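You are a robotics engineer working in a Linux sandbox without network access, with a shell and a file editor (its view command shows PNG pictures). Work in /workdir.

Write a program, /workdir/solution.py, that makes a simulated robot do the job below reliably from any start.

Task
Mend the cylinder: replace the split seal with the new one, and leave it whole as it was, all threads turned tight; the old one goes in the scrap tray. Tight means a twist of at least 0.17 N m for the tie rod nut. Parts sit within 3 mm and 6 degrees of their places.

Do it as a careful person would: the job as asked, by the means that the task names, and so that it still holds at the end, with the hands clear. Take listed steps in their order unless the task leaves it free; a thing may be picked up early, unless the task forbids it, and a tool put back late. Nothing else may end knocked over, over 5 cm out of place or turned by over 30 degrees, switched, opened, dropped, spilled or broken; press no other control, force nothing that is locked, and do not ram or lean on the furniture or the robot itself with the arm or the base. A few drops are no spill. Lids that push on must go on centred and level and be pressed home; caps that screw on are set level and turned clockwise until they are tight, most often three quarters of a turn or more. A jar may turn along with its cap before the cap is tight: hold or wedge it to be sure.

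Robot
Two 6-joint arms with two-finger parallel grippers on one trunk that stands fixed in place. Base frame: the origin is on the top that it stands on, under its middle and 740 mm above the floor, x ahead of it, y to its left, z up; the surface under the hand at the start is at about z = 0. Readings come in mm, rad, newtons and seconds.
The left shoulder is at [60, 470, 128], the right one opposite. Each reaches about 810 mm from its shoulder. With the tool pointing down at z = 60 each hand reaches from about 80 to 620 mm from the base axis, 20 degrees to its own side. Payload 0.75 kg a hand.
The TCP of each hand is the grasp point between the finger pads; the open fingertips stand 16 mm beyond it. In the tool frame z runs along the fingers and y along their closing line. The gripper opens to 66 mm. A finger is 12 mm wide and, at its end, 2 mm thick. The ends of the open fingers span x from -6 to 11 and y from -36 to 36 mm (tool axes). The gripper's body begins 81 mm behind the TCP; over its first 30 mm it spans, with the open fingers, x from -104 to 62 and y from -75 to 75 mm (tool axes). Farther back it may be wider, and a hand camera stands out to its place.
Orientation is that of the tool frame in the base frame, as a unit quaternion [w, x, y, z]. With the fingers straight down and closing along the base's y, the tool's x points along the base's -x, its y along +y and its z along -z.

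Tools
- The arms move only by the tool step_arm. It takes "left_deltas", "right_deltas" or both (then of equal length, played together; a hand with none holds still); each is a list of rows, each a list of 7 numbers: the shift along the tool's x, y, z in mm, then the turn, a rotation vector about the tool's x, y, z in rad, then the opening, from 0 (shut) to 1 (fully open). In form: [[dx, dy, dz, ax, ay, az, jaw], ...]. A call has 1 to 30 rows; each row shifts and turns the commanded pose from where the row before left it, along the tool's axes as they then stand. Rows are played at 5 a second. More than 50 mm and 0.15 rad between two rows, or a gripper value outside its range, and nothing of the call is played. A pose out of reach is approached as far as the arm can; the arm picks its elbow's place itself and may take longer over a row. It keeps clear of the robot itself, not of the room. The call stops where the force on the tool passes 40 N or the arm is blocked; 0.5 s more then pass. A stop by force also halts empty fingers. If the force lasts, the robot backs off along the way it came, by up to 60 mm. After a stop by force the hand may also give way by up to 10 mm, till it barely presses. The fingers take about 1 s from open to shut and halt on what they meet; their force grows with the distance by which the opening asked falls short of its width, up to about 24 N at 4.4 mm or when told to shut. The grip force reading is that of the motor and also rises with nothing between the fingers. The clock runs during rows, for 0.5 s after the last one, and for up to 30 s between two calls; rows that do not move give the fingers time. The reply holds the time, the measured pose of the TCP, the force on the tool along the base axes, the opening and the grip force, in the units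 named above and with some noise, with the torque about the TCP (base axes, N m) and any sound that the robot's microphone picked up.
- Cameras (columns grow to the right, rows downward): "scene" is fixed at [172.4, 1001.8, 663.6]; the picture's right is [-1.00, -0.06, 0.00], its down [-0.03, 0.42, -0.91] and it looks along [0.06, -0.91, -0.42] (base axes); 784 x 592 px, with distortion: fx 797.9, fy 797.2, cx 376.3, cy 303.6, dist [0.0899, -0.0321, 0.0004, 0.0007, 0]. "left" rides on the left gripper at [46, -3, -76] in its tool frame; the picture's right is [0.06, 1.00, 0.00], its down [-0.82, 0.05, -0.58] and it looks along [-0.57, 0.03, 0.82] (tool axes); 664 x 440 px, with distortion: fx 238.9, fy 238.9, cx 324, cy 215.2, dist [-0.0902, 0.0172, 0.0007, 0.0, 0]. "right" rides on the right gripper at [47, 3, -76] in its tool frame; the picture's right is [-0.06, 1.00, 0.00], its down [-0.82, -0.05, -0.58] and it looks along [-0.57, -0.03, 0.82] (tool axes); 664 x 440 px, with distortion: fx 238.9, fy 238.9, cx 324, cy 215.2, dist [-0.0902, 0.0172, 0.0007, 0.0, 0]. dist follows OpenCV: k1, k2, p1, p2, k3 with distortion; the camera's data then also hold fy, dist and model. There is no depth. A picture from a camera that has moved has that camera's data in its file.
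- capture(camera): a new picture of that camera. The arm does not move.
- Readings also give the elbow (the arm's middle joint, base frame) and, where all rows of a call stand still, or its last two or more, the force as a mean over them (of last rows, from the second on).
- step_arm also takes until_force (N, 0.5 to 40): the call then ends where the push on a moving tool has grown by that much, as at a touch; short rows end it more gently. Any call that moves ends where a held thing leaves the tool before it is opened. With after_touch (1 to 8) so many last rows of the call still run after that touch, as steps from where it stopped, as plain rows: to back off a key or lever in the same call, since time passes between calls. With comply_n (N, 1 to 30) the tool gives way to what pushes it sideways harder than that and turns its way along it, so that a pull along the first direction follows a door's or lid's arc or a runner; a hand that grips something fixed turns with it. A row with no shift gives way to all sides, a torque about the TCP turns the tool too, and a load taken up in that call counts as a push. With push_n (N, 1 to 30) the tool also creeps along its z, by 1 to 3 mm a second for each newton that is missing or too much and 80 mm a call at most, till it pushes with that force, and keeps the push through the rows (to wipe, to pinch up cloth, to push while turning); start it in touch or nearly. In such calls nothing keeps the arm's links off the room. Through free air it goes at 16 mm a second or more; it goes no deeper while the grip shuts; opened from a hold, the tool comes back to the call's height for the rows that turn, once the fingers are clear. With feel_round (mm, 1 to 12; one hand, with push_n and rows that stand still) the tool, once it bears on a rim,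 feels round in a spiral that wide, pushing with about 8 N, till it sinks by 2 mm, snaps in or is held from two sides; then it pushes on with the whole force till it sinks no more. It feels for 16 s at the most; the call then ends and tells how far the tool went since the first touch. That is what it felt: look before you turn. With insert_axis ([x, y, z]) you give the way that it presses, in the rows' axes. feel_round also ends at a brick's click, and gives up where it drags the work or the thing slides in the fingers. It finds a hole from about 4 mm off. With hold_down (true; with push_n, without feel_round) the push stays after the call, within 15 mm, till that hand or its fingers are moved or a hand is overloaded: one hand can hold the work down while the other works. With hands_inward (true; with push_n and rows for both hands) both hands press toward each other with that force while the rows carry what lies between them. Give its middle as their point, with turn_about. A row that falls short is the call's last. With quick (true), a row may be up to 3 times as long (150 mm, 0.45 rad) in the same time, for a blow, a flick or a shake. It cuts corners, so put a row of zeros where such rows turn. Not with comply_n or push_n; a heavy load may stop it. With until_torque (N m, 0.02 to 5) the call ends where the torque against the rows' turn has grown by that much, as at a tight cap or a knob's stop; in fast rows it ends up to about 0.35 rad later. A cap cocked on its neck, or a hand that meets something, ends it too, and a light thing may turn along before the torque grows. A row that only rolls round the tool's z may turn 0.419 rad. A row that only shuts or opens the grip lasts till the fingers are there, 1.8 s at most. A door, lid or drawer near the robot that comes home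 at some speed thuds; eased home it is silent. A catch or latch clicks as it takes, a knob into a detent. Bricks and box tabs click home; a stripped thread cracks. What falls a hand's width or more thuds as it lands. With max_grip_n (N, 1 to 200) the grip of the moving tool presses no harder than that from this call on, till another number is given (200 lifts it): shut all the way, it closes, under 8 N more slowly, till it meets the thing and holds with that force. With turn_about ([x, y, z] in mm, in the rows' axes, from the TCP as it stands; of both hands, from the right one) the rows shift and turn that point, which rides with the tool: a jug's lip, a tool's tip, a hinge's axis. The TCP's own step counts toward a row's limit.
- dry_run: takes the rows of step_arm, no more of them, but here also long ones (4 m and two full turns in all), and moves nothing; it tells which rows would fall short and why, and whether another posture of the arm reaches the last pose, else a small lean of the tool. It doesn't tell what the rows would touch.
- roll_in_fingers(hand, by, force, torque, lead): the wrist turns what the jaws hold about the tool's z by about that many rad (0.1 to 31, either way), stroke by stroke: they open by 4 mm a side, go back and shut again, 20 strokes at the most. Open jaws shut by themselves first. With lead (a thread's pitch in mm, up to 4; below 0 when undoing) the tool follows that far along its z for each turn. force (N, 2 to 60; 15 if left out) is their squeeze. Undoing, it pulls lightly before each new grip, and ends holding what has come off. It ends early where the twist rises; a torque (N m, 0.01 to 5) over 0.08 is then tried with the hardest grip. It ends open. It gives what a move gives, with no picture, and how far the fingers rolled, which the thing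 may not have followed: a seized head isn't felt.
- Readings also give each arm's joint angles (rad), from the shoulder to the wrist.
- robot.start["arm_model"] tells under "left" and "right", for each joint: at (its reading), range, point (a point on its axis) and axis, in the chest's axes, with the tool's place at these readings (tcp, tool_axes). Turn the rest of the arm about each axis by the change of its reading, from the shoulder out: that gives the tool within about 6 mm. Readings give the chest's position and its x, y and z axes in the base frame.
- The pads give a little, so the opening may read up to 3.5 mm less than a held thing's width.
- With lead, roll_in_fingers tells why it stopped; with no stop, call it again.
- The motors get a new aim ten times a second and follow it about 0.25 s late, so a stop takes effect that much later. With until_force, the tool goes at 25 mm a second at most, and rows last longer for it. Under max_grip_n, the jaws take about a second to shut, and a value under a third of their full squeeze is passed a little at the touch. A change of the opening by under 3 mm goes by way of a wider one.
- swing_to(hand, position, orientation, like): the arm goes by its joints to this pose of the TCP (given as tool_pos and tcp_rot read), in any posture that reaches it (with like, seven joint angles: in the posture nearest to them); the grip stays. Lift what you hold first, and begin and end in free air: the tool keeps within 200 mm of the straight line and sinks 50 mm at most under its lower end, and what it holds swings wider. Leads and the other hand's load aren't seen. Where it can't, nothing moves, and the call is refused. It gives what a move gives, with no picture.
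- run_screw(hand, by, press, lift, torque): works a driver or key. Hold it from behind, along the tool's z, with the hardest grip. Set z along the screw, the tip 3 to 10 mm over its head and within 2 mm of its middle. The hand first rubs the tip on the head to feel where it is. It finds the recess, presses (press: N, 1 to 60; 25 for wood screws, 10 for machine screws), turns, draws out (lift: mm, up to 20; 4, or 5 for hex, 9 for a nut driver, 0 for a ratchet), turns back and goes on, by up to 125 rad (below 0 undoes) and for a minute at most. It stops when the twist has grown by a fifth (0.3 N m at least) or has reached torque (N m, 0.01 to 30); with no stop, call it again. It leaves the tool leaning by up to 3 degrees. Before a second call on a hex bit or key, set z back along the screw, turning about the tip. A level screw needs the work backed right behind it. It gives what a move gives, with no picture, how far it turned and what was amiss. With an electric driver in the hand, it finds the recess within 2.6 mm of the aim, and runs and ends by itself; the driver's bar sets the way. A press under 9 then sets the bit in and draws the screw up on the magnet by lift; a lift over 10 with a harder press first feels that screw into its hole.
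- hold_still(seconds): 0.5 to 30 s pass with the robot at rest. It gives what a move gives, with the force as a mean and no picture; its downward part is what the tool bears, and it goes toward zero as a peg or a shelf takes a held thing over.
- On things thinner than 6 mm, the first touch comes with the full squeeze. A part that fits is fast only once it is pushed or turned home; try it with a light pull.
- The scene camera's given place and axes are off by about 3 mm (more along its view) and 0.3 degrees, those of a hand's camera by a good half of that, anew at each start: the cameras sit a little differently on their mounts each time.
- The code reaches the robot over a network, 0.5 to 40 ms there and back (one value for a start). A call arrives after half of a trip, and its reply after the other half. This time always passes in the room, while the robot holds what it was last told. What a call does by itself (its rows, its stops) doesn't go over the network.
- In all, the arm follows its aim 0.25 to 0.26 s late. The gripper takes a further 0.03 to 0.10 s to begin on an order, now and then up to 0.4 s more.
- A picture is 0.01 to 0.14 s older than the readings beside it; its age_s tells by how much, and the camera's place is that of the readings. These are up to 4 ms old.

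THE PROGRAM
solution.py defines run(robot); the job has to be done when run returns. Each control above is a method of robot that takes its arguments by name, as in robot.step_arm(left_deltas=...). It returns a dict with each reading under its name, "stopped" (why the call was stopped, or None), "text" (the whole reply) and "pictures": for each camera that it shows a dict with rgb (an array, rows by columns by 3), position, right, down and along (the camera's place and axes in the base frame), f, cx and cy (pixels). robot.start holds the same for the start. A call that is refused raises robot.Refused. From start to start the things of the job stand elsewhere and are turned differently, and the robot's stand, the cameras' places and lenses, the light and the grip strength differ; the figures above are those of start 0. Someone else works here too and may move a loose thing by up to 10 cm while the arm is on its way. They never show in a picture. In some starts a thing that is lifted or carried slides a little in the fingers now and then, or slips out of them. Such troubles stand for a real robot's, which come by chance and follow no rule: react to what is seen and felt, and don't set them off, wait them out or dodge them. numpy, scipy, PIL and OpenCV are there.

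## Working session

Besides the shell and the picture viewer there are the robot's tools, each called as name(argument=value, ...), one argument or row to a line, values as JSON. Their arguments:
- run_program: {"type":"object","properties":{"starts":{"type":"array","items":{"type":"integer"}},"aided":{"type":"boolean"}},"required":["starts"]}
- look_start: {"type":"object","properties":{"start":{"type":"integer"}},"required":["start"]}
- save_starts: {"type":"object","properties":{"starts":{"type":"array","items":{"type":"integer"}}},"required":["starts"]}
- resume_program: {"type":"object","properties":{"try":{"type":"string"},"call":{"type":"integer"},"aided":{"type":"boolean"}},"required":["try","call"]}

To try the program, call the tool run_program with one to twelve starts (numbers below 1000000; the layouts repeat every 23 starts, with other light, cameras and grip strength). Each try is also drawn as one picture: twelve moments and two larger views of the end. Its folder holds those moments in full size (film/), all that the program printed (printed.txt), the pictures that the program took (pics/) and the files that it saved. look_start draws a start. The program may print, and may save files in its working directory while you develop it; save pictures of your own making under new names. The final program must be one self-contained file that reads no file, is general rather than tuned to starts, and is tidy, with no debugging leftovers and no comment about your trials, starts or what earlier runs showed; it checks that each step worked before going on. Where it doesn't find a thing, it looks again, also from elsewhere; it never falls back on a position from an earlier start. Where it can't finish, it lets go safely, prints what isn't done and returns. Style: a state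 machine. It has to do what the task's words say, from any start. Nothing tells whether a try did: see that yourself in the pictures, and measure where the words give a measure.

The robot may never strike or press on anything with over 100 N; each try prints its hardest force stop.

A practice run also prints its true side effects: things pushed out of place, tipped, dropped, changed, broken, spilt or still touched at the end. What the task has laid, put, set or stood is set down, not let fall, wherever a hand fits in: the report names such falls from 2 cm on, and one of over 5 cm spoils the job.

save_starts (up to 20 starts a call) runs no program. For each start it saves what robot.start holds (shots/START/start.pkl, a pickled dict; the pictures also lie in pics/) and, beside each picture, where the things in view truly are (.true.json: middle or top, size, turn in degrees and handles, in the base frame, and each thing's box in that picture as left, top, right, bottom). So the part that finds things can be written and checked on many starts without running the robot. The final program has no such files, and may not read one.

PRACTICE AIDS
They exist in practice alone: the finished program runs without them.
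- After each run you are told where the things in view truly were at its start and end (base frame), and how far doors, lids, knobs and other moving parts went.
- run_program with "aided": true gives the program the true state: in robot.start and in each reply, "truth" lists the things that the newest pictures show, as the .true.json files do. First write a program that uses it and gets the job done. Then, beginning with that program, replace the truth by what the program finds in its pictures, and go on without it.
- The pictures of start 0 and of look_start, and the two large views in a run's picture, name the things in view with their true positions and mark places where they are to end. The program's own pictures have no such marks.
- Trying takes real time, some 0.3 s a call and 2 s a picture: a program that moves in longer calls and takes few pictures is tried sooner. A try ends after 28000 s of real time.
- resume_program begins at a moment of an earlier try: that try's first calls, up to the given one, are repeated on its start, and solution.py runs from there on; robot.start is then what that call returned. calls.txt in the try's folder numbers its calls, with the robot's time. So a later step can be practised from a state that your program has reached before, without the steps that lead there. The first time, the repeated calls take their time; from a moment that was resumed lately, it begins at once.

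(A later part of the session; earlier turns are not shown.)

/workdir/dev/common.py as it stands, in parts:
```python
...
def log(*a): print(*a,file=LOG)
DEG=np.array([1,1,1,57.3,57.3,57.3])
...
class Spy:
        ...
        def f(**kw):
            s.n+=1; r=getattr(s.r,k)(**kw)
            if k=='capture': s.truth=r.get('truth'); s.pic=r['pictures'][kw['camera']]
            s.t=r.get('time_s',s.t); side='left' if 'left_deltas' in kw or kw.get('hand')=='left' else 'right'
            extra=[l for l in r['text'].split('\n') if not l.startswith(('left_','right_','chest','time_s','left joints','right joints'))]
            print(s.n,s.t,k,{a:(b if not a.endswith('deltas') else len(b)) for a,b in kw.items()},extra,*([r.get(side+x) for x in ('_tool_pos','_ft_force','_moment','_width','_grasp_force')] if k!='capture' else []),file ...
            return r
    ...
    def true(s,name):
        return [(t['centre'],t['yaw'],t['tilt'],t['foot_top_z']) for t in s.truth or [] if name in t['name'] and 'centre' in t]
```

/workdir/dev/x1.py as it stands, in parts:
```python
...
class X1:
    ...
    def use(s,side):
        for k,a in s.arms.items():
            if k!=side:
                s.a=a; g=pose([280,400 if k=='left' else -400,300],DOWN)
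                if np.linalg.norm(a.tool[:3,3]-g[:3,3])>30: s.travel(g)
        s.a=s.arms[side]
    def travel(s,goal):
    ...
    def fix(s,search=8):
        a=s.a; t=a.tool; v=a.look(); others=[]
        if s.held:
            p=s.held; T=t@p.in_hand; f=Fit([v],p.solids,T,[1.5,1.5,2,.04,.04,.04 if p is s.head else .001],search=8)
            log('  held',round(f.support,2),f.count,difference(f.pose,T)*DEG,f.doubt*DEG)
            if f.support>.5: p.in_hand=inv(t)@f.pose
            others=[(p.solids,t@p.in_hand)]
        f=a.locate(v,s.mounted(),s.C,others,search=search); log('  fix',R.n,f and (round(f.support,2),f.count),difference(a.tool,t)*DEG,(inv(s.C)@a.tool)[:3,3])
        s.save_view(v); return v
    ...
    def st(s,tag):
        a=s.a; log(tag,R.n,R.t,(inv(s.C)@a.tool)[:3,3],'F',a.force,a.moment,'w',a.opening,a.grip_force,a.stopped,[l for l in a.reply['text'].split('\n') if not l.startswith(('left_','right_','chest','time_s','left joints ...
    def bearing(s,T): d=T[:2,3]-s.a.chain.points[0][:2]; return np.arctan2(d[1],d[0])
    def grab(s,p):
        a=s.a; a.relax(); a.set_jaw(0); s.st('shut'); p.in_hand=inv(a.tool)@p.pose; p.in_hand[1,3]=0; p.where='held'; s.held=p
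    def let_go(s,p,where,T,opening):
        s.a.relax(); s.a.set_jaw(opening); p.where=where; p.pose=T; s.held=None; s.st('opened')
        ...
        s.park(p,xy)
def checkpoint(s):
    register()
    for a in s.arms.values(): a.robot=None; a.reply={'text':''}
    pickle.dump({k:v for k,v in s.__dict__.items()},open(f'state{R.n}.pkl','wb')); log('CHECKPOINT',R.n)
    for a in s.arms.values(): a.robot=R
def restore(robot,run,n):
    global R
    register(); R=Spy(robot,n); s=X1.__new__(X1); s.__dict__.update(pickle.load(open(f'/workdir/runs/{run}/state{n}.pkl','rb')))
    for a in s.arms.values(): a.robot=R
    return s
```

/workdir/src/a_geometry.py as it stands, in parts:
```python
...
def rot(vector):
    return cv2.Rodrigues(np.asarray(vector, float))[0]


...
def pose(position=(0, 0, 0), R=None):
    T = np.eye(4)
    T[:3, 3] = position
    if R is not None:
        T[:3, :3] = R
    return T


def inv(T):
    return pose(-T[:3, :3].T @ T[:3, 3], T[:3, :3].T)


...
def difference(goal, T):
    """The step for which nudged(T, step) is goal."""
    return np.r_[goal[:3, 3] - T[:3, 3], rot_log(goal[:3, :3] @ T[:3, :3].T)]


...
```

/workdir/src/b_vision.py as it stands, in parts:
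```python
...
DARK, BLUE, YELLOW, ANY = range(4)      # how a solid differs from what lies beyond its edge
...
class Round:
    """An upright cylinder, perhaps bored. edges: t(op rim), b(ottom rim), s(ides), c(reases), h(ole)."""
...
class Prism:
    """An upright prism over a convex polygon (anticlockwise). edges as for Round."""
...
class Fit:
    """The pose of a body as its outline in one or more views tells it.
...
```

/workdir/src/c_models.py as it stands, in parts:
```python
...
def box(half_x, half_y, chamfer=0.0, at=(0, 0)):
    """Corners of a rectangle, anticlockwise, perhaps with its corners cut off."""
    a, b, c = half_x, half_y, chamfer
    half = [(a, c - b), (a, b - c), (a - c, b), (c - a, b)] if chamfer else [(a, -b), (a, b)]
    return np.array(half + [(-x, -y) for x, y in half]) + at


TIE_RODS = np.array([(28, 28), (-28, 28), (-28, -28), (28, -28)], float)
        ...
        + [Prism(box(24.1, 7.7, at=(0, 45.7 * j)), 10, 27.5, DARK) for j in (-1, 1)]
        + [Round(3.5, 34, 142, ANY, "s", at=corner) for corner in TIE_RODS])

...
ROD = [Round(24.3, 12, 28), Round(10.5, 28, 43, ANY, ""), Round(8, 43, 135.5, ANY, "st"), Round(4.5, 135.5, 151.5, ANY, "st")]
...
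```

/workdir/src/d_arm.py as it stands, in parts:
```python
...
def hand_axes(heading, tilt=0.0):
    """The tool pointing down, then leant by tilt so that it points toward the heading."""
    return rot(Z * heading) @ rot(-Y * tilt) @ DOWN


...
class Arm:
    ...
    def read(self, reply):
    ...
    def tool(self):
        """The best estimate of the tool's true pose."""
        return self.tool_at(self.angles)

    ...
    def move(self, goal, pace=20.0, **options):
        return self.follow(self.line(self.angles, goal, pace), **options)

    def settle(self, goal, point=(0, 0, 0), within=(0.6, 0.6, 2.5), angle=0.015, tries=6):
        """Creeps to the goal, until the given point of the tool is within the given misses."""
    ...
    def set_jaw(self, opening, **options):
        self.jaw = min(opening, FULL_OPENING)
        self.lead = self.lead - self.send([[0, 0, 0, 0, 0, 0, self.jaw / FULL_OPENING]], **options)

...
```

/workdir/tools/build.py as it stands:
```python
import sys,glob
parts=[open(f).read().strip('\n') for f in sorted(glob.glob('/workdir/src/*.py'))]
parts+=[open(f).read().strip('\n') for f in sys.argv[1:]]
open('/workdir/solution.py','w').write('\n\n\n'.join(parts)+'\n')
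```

View /workdir/v/m.png

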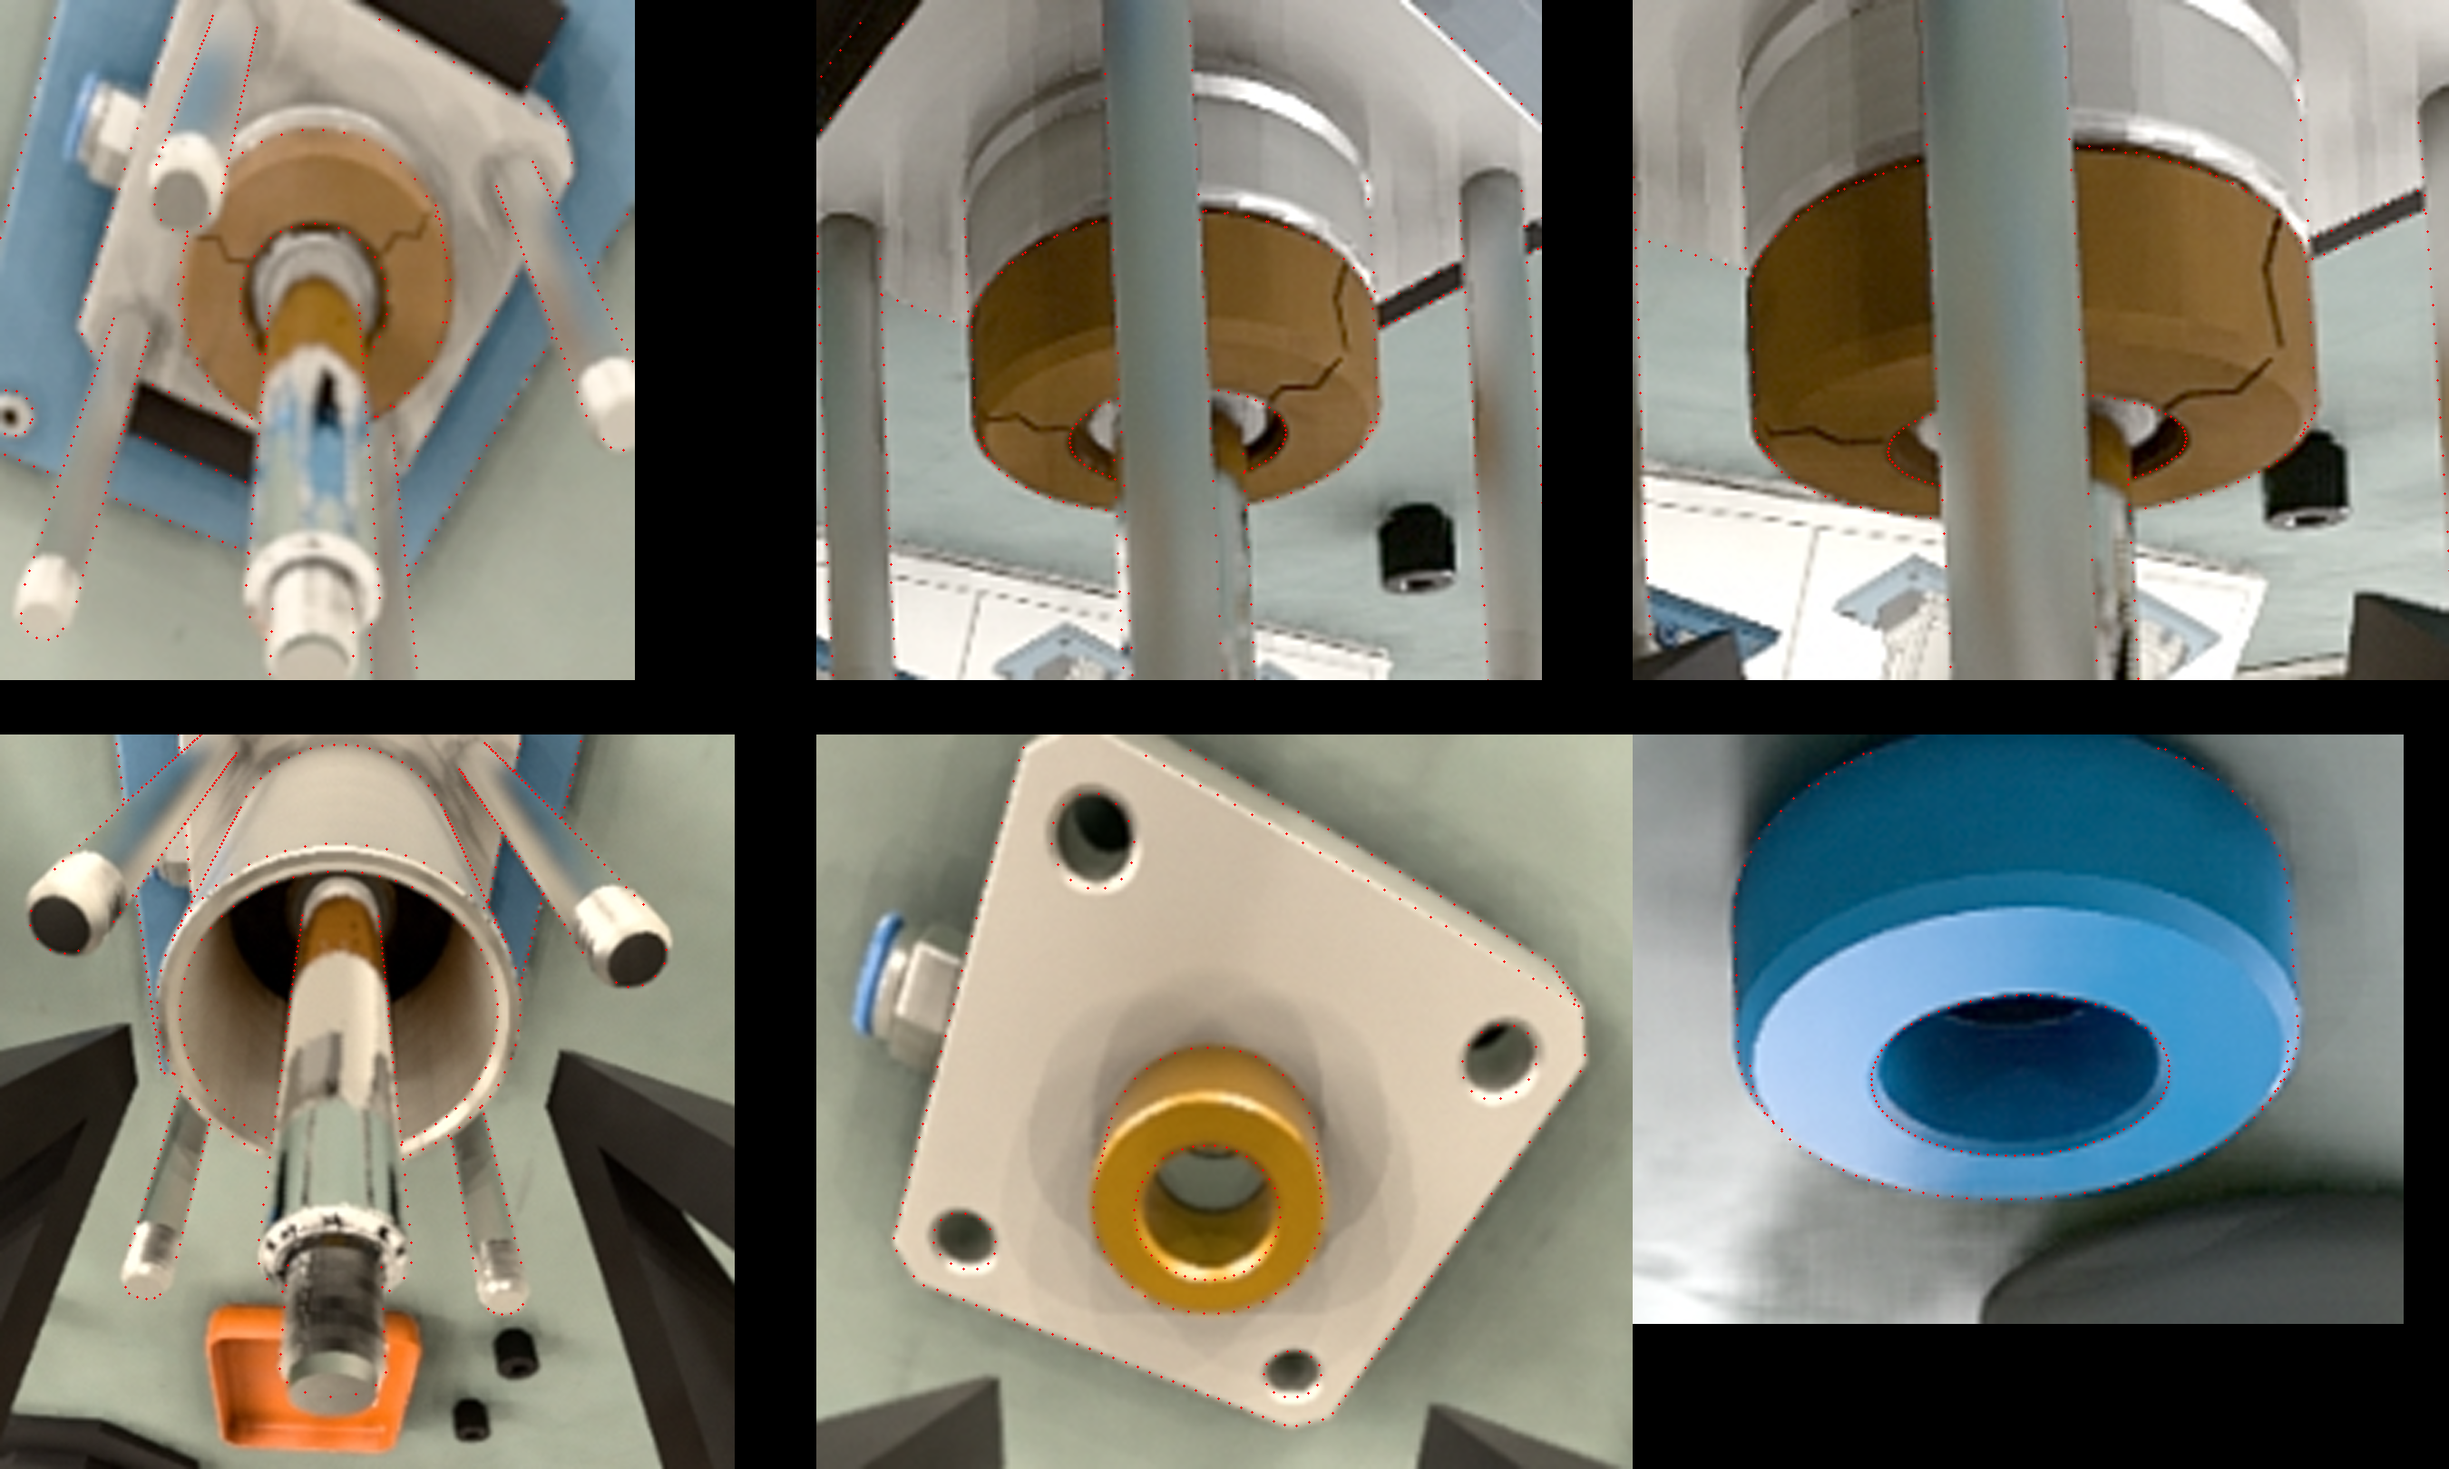

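```bash
cd /workdir && tail -1 runs/010_start3/calls.txt; python3 - <<'E'
s=open('src/c_models.py').read()
s=s.replace("Round(3.5, 34, 142, ANY","Round(3.75, 34, 141.5, ANY")
s=s[:s.index("ROD = ")]+'''ROD = [Round(24.35, 12, 28, ANY, "s"), Round(10.5, 28, 43, ANY, ""), Round(8, 43, 136.8, ANY, "st"),
       Round(4.7, 136.8, 151, ANY, "s")]
NEW_SEAL, OLD_SEAL = ([Round(24.05, 0.5, 12.6, kind, bore=13), Round(22.8, 12.6, 14, kind, "th", bore=13)]
                      for kind in (BLUE, YELLOW))
BARREL = [Round(28.2, 0, 79.3, ANY, "tbsch", bore=24.9)]
HEAD = ([Prism(box(38, 38, 5), 4.6, 22.5, ANY, "tbsc"), Round(14.55, 22.5, 39.5, YELLOW, "tbsh", bore=9.2),
         Prism(box(6, 8, at=(-44, 0)), 5.5, 21.5, ANY, "")]
        + [Round(4.8, 22, 22.5, ANY, "h", at=corner, bore=4.75) for corner in TIE_RODS])
NUT = [Round(11, 5, 22, DARK), Round(8, 0, 5, DARK, "bs")]
'''
open('src/c_models.py','w').write(s)
s=open('dev/x1.py').read()
s=s.replace("[1.5,1.5,2,.04,.04,.04 if p is s.head else .001]","[1.5,1.5,1.5,.015,.015,.04 if p is s.head else .001]")
s=s.replace("def checkpoint(s):",'''    def put(s,p,heading,tilt,hover,stops,press=4):
        a=s.a
        if p.name!='head':
            R0=(hand_axes(heading,tilt)@p.in_hand[:3,:3]); p.in_hand=p.in_hand@pose(R=rot(Z*-np.arctan2(R0[1,0],R0[0,0])))
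        G=lambda z: pose([0,0,z])@p.home@inv(p.in_hand)
        s.travel(G(hover+6)); s.fix(15)
        for z,tol in stops:
            a.move(G(z),pace=6,touching=z<hover-8); s.fix(); n=R.n; ok=a.settle(G(z),point=p.in_hand[:3,3],within=(tol,tol,3)); s.st('stop'); log(ok,R.n-n,difference(a.tool@p.in_hand,p.home)*DEG,R.true(p.name),R.true('piston rod'))
        a.move(G(-press),pace=3,touching=True); s.st('pressed'); s.fix(); log(difference(a.tool@p.in_hand,p.home)*DEG,R.true(p.name),R.true('piston rod'))
    def pick(s,p,heading,tilt):
        a=s.a; a.set_jaw(min(66,p.width+14))
        def G(z): return pose(p.pose[:3,3]+Z*(z+p.grip-10),hand_axes(heading,tilt))@pose([-3.5,0,-10])
        s.travel(G(50))
        for z in (50,22):
            a.move(G(z),pace=8); v=s.fix(); f=Fit([v],p.solids,p.pose,[8,8,2,.02,.02,.1 if p is s.head else .001],search=20); log('found',f.support,f.count,difference(f.pose,p.pose)*DEG,f.doubt*DEG); p.pose=f.pose
        a.settle(G(22),within=(.8,.8,6)); a.move(G(0),pace=5); a.settle(G(0)); s.st('at'); s.grab(p); a.move(pose([0,0,40])@a.tool,pace=8); s.fix(); log(R.true(p.name))
def checkpoint(s):''')
open('dev/x1.py','w').write(s)
E
cat > dev/r3.py <<'E'
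def run(robot):
    s=restore(robot,'010_start3',335); C=s.C
    s.rod.solids=ROD; s.new.solids=NEW_SEAL; s.old.solids=OLD_SEAL; s.head.solids=HEAD; s.barrel.solids=BARREL
    p=s.new; a=s.a; s.fix()
    s.put(p,np.pi/4,1.0,134,[(130,1),(70,1),(22,.6)]); s.let_go(p,'mounted',p.home,56); s.fix(); a.move(pose([0,0,60])@a.tool,pace=8); s.fix(); log(R.true('new seal')); a.move(pose([-25,-25,75])@a.tool); checkpoint(s)
    s.use('left'); a=s.a; p=s.barrel; s.pick(p,-np.pi/2,.15); checkpoint(s)
    s.put(p,-np.pi/2,.15,148,[(146,2),(80,1),(37,.5)]); s.let_go(p,'mounted',p.home,66); s.fix(); a.move(pose([0,0,95])@a.tool,pace=10); s.fix(); log(R.true('barrel')); checkpoint(s)
    p=s.head; s.pick(p,-1.2,.25); checkpoint(s)
    s.put(p,-1.2,.25,70,[(68,.6),(35,.5)]); s.let_go(p,'mounted',p.home,42); s.fix(); a.move(pose([0,0,50])@a.tool,pace=10); s.fix(); log(R.true('head')); checkpoint(s)
    p=s.nuts[1]; s.pick(p,s.bearing(p.pose),0); checkpoint(s)
    s.put(p,s.bearing(p.home),0,24,[(17,.5)],press=-3); checkpoint(s)
E
python3 tools/build.py dev/common.py dev/x1.py dev/r3.py
```

```text
335 528.7 s capture
```

resume_program(
  try="010_start3",
  call=335,
  aided=true,
)

```text
start 3: the program ran to its end; ended at 683 s after 113 calls; force stops 7, the hardest at 52 N; side effects: cy nut0 is still touched; picture: runs/011_start3/film.png
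truly, at the start (base frame, mm): piston rod middle [243.0, 0.0, 98.0], turned -90.0 degrees; new seal middle [76.0, -81.0, 7.0], turned 63.0 degrees; cylinder barrel middle [243.0, 0.0, 74.0], turned -90.0 degrees; cylinder head middle [237.0, 0.0, 129.0], turned -90.0 degrees; tie rod nut middle [215.0, 28.0, 143.0], turned -90.0 degrees; tie rod nut middle [271.0, 28.0, 143.0], turned -90.0 degrees; tie rod nut middle [215.0, -28.0, 143.0], turned -90.0 degrees; tie rod nut middle [271.0, -28.0, 143.0], turned -90.0 degrees; scrap tray top [243.0, -290.0, 4.0], turned -90.0 degrees; scrap tray middle [243.0, -290.0, 11.0], turned -90.0 degrees; leaflet middle [537.0, 103.0, 133.0], turned -89.0 degrees; yellow-capped suction cup middle [68.0, -230.0, 22.0], turned -80.0 degrees
truly, at the end (base frame, mm): piston rod middle [243.0, 0.0, 98.0], turned -89.0 degrees; new seal middle [243.0, 0.0, 57.0], turned -6.0 degrees; cylinder barrel middle [257.0, 346.0, 40.0], turned -91.0 degrees; cylinder head middle [237.0, 0.0, 84.0], turned -90.0 degrees; tie rod nut middle [215.0, 28.0, 150.0], turned -143.0 degrees; tie rod nut middle [335.0, 185.0, 11.0], turned -117.0 degrees; tie rod nut middle [344.0, -327.0, 11.0], turned 171.0 degrees; tie rod nut middle [353.0, -249.0, 11.0], turned -159.0 degrees; split seal middle [245.0, -292.0, 11.0], turned -25.0 degrees; scrap tray top [243.0, -290.0, 4.0], turned -90.0 degrees; scrap tray middle [243.0, -290.0, 11.0], turned -90.0 degrees; yellow-capped suction cup middle [68.0, -230.0, 22.0], turned -80.0 degrees; leaflet middle [537.0, 103.0, 133.0], turned -89.0 degrees
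```

```bash
cd /workdir && ls && wc -l src/*.py dev/*.py tools/*.py && cat src/a_geometry.py src/b_vision.py
```

```text
dev
pics
runs
shots
solution.py
src
start0
tools
v
   55 src/a_geometry.py
  321 src/b_vision.py
   61 src/c_models.py
  306 src/d_arm.py
   55 src/e_bench.py
   28 dev/common.py
   40 dev/e1.py
   27 dev/e2.py
   11 dev/r1.py
   32 dev/r2.py
   11 dev/r3.py
  113 dev/x1.py
    9 tools/an1.py
   24 tools/an2.py
   11 tools/an3.py
    8 tools/an4.py
   35 tools/base.py
    4 tools/build.py
   25 tools/bundle.py
   19 tools/cal1.py
   37 tools/cal2.py
   22 tools/cal3.py
   65 tools/cal_finger.py
   27 tools/kin.py
   14 tools/ls_truth.py
   16 tools/mont.py
    7 tools/ov.py
    5 tools/vis.py
   22 tools/zoom.py
 1410 total
import numpy as np
import cv2

# --------------------------------------------------------------------------------------
# Rigid motions: 4 x 4 matrices, millimetres and radians
# --------------------------------------------------------------------------------------

X, Y, Z = np.eye(3)


def rot(vector):
    return cv2.Rodrigues(np.asarray(vector, float))[0]


def rot_log(R):
    axis = np.array([R[2, 1] - R[1, 2], R[0, 2] - R[2, 0], R[1, 0] - R[0, 1]]) / 2
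    sine, cosine = np.linalg.norm(axis), (np.trace(R) - 1) / 2
    if cosine < -0.99:
        return cv2.Rodrigues(np.ascontiguousarray(R))[0].ravel()
    return axis * (np.arctan2(sine, cosine) / sine if sine > 1e-12 else 1.0)


def pose(position=(0, 0, 0), R=None):
    T = np.eye(4)
    T[:3, 3] = position
    if R is not None:
        T[:3, :3] = R
    return T


def inv(T):
    return pose(-T[:3, :3].T @ T[:3, 3], T[:3, :3].T)


def apply(T, points):
    return np.asarray(points, float) @ T[:3, :3].T + T[:3, 3]


def nudged(T, step):
    """T shifted by step[:3] and turned about its own origin by step[3:], in the parent's axes."""
    return pose(T[:3, 3] + step[:3], rot(step[3:]) @ T[:3, :3])


def difference(goal, T):
    """The step for which nudged(T, step) is goal."""
    return np.r_[goal[:3, 3] - T[:3, 3], rot_log(goal[:3, :3] @ T[:3, :3].T)]


def nearest_rotation(M):
    U, _, V = np.linalg.svd(M)
    return U @ np.diag([1, 1, np.linalg.det(U @ V)]) @ V


def unit(v):
    return v / np.maximum(np.linalg.norm(v, axis=-1, keepdims=True), 1e-12)
# --------------------------------------------------------------------------------------
# Pictures, and solids whose outlines are fitted to them
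# --------------------------------------------------------------------------------------

DARK, BLUE, YELLOW, ANY = range(4)      # how a solid differs from what lies beyond its edge


class View:
    """A picture with its lens, the camera's reported pose and its colour gradients."""

    def __init__(self, picture):
        self.rgb = np.asarray(picture["rgb"])
        self.height, self.width = self.rgb.shape[:2]
        self.focal = np.array([picture["f"], picture.get("fy", picture["f"])], float)
        self.centre = np.array([picture["cx"], picture["cy"]], float)
        self.dist = np.asarray(picture.get("dist", np.zeros(5)), float)
        axes = np.column_stack([picture["right"], picture["down"], picture["along"]])
        self.reported = pose(picture["position"], nearest_rotation(axes))
        self.camera = self.reported
        self.hidden = np.zeros((self.height, self.width), np.uint8)
        smooth = cv2.GaussianBlur(self.rgb.astype(np.float32), (0, 0), 0.7)
        red, green, blue = cv2.split(smooth)
        self.grey = (red + green + blue) / 3
        level = cv2.GaussianBlur(self.grey, (0, 0), 4) + 25
        layers = cv2.merge([self.grey, blue - red, green - (red + blue) / 2])
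        self.slopes = [cv2.Sobel(layers, cv2.CV_32F, *d, scale=1 / 8) / level[..., None]
                       for d in ((1, 0), (0, 1))]

    def pixels(self, points):
        """Pixels of points given in the camera's frame."""
        flat = points[..., :2] / np.maximum(points[..., 2:], 1e-3)
        x, y = flat[..., 0], flat[..., 1]
        k1, k2, p1, p2, k3 = self.dist
        rr = np.minimum(x * x + y * y, 9)
        radial = 1 + rr * (k1 + rr * (k2 + rr * k3))
        bent = np.stack([x * radial + 2 * p1 * x * y + p2 * (rr + 2 * x * x),
                         y * radial + p1 * (rr + 2 * y * y) + 2 * p2 * x * y], -1)
        return bent * self.focal + self.centre

    def project(self, points):
        return self.pixels(apply(inv(self.camera), points))

    def rays(self, pixels):
        matrix = np.array([[self.focal[0], 0, self.centre[0]], [0, self.focal[1], self.centre[1]], [0, 0, 1]])
        flat = cv2.undistortPointsIter(np.asarray(pixels, float).reshape(-1, 1, 2), matrix, self.dist,
                                       None, None, (cv2.TERM_CRITERIA_COUNT, 20, 0)).reshape(-1, 2)
        return unit(np.c_[flat, np.ones(len(flat))]) @ self.camera[:3, :3].T

    def on_level(self, pixels, z):
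        """Where the rays through these pixels meet the level plane at height z."""
        rays, eye = self.rays(pixels), self.camera[:3, 3]
        return eye + rays * ((z - eye[2]) / np.minimum(rays[:, 2], -1e-3))[:, None]

    def shows(self, pixels, border=3):
        u, v = np.round(pixels).astype(int).T
        inside = (u >= border) & (v >= border) & (u < self.width - border) & (v < self.height - border)
        return inside & (self.hidden[v.clip(0, self.height - 1), u.clip(0, self.width - 1)] == 0)

    def edge_strength(self, pixels, normals, kinds):
        """How well the picture at pixels[i, j] shows an edge of kinds[i] that faces along normals[i]."""
        grid = np.ascontiguousarray(pixels, np.float32)
        du, dv = (cv2.remap(s, grid, None, cv2.INTER_LINEAR) for s in self.slopes)
        across = du * normals[:, 0, None, None] + dv * normals[:, 1, None, None]
        along = dv * normals[:, 0, None, None] - du * normals[:, 1, None, None]
        kinds = kinds[:, None]

        def by_kind(slope):
            return np.select([kinds == DARK, kinds == BLUE, kinds == YELLOW],
                             [slope[..., 0], -slope[..., 1], slope[..., 1]], np.linalg.norm(slope, axis=-1))
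        return np.maximum(by_kind(across) - 0.7 * abs(by_kind(along)), 0)


def edge_points(points, tangents, outward, kind):
    """Rows of: point, tangent, a direction that leads off the solid, kind."""
    points = np.asarray(points, float).reshape(-1, 3)
    rows = np.empty((len(points), 10))
    rows[:, :3], rows[:, 3:6], rows[:, 6:9], rows[:, 9] = points, tangents, outward, kind
    return rows


def line_points(a, b, spacing, outward, kind):
    a, b = np.asarray(a, float), np.asarray(b, float)
    count = max(1, int(np.linalg.norm(b - a) / spacing))
    return edge_points(a + np.outer((np.arange(count) + 0.5) / count, b - a), unit(b - a), outward, kind)


def slab(eye, ways, normal, offset, enter, leave):
    """Narrows the stretches (enter, leave) of the rays eye + t ways to the side normal . x <= offset."""
    rate = ways @ normal
    t = (offset - eye @ normal) / np.where(abs(rate) < 1e-9, 1e-9, rate)
    return np.where(rate < 0, np.maximum(enter, t), enter), np.where(rate >= 0, np.minimum(leave, t), leave)


class Round:
    """An upright cylinder, perhaps bored. edges: t(op rim), b(ottom rim), s(ides), c(reases), h(ole)."""

    def __init__(self, radius, low, high, kind=ANY, edges="tbs", at=(0, 0), bore=0):
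        self.radius, self.low, self.high, self.kind, self.edges = radius, low, high, kind, edges
        self.at, self.bore = np.array([*at, 0.0]), bore

    def outline(self, eye, spacing):
        eye = eye - self.at
        rows = [np.empty((0, 10))]
        count = int(np.clip(2 * np.pi * self.radius / spacing, 12, 90))
        angles = np.arange(count) * 2 * np.pi / count
        radial = np.c_[np.cos(angles), np.sin(angles), np.zeros(count)]
        around = np.cross(Z, radial)
        facing = radial @ eye > self.radius
        for letter, z, up in (("t", self.high, 1), ("b", self.low, -1)):
            if letter in self.edges:
                cap_seen = up * (eye[2] - z) > 0
                ring = edge_points(radial * self.radius + z * Z, around, radial + up * Z, self.kind)
                rows.append(ring[facing != cap_seen])
                if "c" in self.edges and cap_seen:
                    ring[:, 9] = ANY
                    rows.append(ring[facing])
        if "h" in self.edges and eye[2] > self.high:
            rows.append(edge_points(radial * self.bore + self.high * Z, around, -radial, ANY))
        reach = np.hypot(*eye[:2])
        if "s" in self.edges and reach > self.radius:
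            for sign in (-1, 1):
                side = rot(Z * sign * np.arccos(self.radius / reach)) @ np.array([*eye[:2] / reach, 0])
                foot = side * self.radius
                rows.append(line_points(foot + self.low * Z, foot + self.high * Z, spacing, side, self.kind))
        rows = np.vstack(rows)
        rows[:, :3] += self.at
        return rows

    def crossing(self, eye, ways):
        eye = eye - self.at
        a, b = np.maximum((ways[:, :2] ** 2).sum(1), 1e-12), ways[:, :2] @ eye[:2]

        def within(radius):
            root = np.sqrt(np.maximum(b * b - a * (eye[:2] @ eye[:2] - radius ** 2), 0))
            return (-b - root) / a, (-b + root) / a
        enter, leave = within(self.radius)
        enter, leave = slab(eye, ways, Z, self.high, enter, leave)
        enter, leave = slab(eye, ways, -Z, -self.low, enter, leave)
        if self.bore:
            first, last = within(self.bore)
            enter = np.where((first <= enter) & (enter < last), last, enter)
        return enter, leave


class Prism:
    """An upright prism over a convex polygon (anticlockwise). edges as for Round."""

    def __init__(self, corners, low, high, kind=ANY, edges="tbs"):
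        self.corners = np.c_[np.asarray(corners, float), np.zeros(len(corners))]
        self.low, self.high, self.kind, self.edges = low, high, kind, edges
        self.normals = unit(np.cross(np.roll(self.corners, -1, 0) - self.corners, Z))

    def outline(self, eye, spacing):
        rows = [np.empty((0, 10))]
        facing = ((eye - self.corners) * self.normals).sum(1) > 0
        for i, (a, b) in enumerate(zip(self.corners, np.roll(self.corners, -1, 0))):
            for letter, z, up in (("t", self.high, 1), ("b", self.low, -1)):
                cap_seen = up * (eye[2] - z) > 0
                crease = facing[i] and cap_seen
                if letter in self.edges and (facing[i] != cap_seen or crease and "c" in self.edges):
                    rows.append(line_points(a + z * Z, b + z * Z, spacing, self.normals[i] + up * Z,
                                            ANY if crease else self.kind))
            if "s" in self.edges and facing[i] != facing[i - 1]:
                rows.append(line_points(a + self.low * Z, a + self.high * Z, spacing,
                                        self.normals[i] + self.normals[i - 1], self.kind))
        return np.vstack(rows)

    def crossing(self, eye, ways):
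        span = slab(eye, ways, Z, self.high, np.full(len(ways), -1e9), np.full(len(ways), 1e9))
        span = slab(eye, ways, -Z, -self.low, *span)
        for corner, normal in zip(self.corners, self.normals):
            span = slab(eye, ways, normal, corner @ normal, *span)
        return span


class Placed:
    """A solid that stands at a pose within a larger body."""

    def __init__(self, solid, T):
        self.solid, self.T, self.back = solid, T, inv(T)

    def outline(self, eye, spacing):
        rows, R = self.solid.outline(apply(self.back, eye), spacing), self.T[:3, :3]
        return np.c_[apply(self.T, rows[:, :3]), rows[:, 3:6] @ R.T, rows[:, 6:9] @ R.T, rows[:, 9]]

    def crossing(self, eye, ways):
        return self.solid.crossing(apply(self.back, eye), ways @ self.T[:3, :3])


def placed(solids, T):
    return [Placed(solid, T) for solid in solids]


def covered(eye, points, bodies):
    """Which points lie behind one of the bodies, each a pair of solids and pose."""
    hidden = np.zeros(len(points), bool)
    lengths = np.linalg.norm(points - eye, axis=1)
    for solids, T in bodies:
        local_eye, ways = apply(inv(T), eye), unit(points - eye) @ T[:3, :3]
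        for solid in solids:
            enter, leave = solid.crossing(local_eye, ways)
            hidden |= np.minimum(leave, lengths) - np.maximum(enter, 0) > 0.6
    return hidden


def visible_edges(view, solids, T, others):
    """The edge points of a body that the view shows, as rows in the frame of its pose T."""
    eye = view.camera[:3, 3]
    local_eye = apply(inv(T), eye)
    spacing = np.linalg.norm(local_eye) * 3.0 / view.focal[0]
    rows = np.vstack([solid.outline(local_eye, spacing) for solid in solids])
    points = apply(T, rows[:, :3])
    in_camera = apply(inv(view.camera), points)
    keep = (in_camera[:, 2] > 15) & view.shows(view.pixels(in_camera))
    rows, points = rows[keep], points[keep]
    return rows[~covered(eye, points, [(solids, T), *others])]


def edge_pixels(view, rows, T):
    """Pixels of edge points, and the edges' outward normals in the picture."""
    to_camera = inv(view.camera) @ T
    here, ahead, outside = (view.pixels(apply(to_camera, rows[:, :3] + offset))
                            for offset in (0, 0.2 * rows[:, 3:6], 0.2 * rows[:, 6:9]))
    normals = unit(ahead - here)[:, ::-1] * [1, -1]
    return here, normals * np.where(((outside - here) * normals).sum(1) < 0, -1, 1)[:, None]


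def saturate(strength):
    return strength / (strength + 0.05)


def best_shift(view, rows, T, reach):
    """The shift in the picture that lays the edges best on the picture's, and its score."""
    rows = rows[::max(1, len(rows) // 250)]
    here, normals = edge_pixels(view, rows, T)
    steps = np.arange(-reach, reach + 0.1, 1.5)
    shifts = np.stack(np.meshgrid(steps, steps), -1).reshape(-1, 2)
    scores = saturate(view.edge_strength(here[:, None] + shifts, normals, rows[:, 9])).mean(0)
    scores *= 1 - 0.15 * (shifts ** 2).sum(1) / reach ** 2
    return shifts[scores.argmax()], scores.max()


def match_edges(view, rows, T, reach):
    """For each edge point: its pixel, its normal, the distance to the picture's edge and a weight."""
    here, normals = edge_pixels(view, rows, T)
    offsets = np.arange(-reach - 0.5, reach + 0.6, 0.5)
    line = here[:, None] + normals[:, None] * offsets[:, None]
    sideways = normals[:, None, ::-1] * [1, -1]
    profile = sum(view.edge_strength(line + k * sideways, normals, rows[:, 9]) for k in (-1, 0, 1)) / 3
    middle = profile[:, 1:-1]
    peaks = (middle >= profile[:, :-2]) & (middle > profile[:, 2:])
    merit = peaks * np.sqrt(middle) * np.exp(-0.8 * (offsets[1:-1] / reach) ** 2)
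    index, best = np.arange(len(rows)), merit.argmax(1) + 1
    before, peak, after = (profile[index, best + k] for k in (-1, 0, 1))
    distance = offsets[best] + 0.25 * ((before - after) / np.minimum(before - 2 * peak + after, -1e-9)).clip(-1, 1)
    return here, normals, distance, (merit.max(1) > 0) * saturate(peak) ** 2


def pixel_jacobian(view, rows, T, here):
    """How the points' pixels move with a nudge of T."""
    to_camera = inv(view.camera)
    sizes = np.array([0.1] * 3 + [0.001] * 3)
    return np.stack([(view.pixels(apply(to_camera @ nudged(T, step), rows[:, :3])) - here) / size
                     for step, size in zip(np.diag(sizes), sizes)], -1)


class Fit:
    """The pose of a body as its outline in one or more views tells it.

    guess and spread (three lengths and three angles, or their covariance) say what is known before;
    the search reaches as many pixels from the guess. support is the share of the outline that the pictures confirm."""

    def __init__(self, views, solids, guess, spread, others=(), search=0, start=None):
        self.views, self.solids, self.others = views, solids, others
        spread = np.asarray(spread, float)
        self.guess, self.prior = guess, np.linalg.inv(spread if spread.ndim == 2 else np.diag(spread ** 2))
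        self.pose = guess if start is None else start
        self.support, self.count, self.information = 0.0, 0, self.prior
        if search:
            self.shift(search)
        for reach in (5, 4, 3, 2, 2):
            self.refine(reach)

    def advance(self, J, residuals, weights):
        information = (J.T * weights) @ J + self.prior
        pull = J.T @ (weights * residuals) + self.prior @ difference(self.guess, self.pose)
        return np.linalg.solve(information, pull), information

    def shift(self, reach):
        view = self.views[-1]
        rows = visible_edges(view, self.solids, self.pose, self.others)
        if len(rows) >= 8:
            shift, _ = best_shift(view, rows, self.pose, reach)
            J = pixel_jacobian(view, rows, self.pose, edge_pixels(view, rows, self.pose)[0]).reshape(-1, 6)
            step, _ = self.advance(J, np.tile(shift, len(rows)), np.full(len(J), 4 / len(rows)))
            self.pose = nudged(self.pose, step)

    def refine(self, reach):
        parts = []
        for view in self.views:
            rows = visible_edges(view, self.solids, self.pose, self.others)
            if len(rows):
                here, normals, distance, weight = match_edges(view, rows, self.pose, reach)
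                J = (pixel_jacobian(view, rows, self.pose, here) * normals[..., None]).sum(1)
                parts.append(np.c_[J, distance, weight])
        if not parts:
            self.support, self.count = 0.0, 0
            return
        parts = np.vstack(parts)
        J, distance, weight = parts[:, :6], parts[:, 6], parts[:, 7]
        step = np.zeros(6)
        for scale in np.linspace(0.5, 0.25, 5) * reach:
            trust = weight / (1 + ((distance - J @ step) / scale) ** 2) ** 1.5
            step, self.information = self.advance(J, distance, trust)
        self.pose = nudged(self.pose, step)
        self.count = len(parts)
        self.support = float(np.mean((abs(distance - J @ step) < 1.0) & (weight > 0.06)))

    @property
    def doubt(self):
        return np.sqrt(np.diag(np.linalg.inv(self.information)))
```

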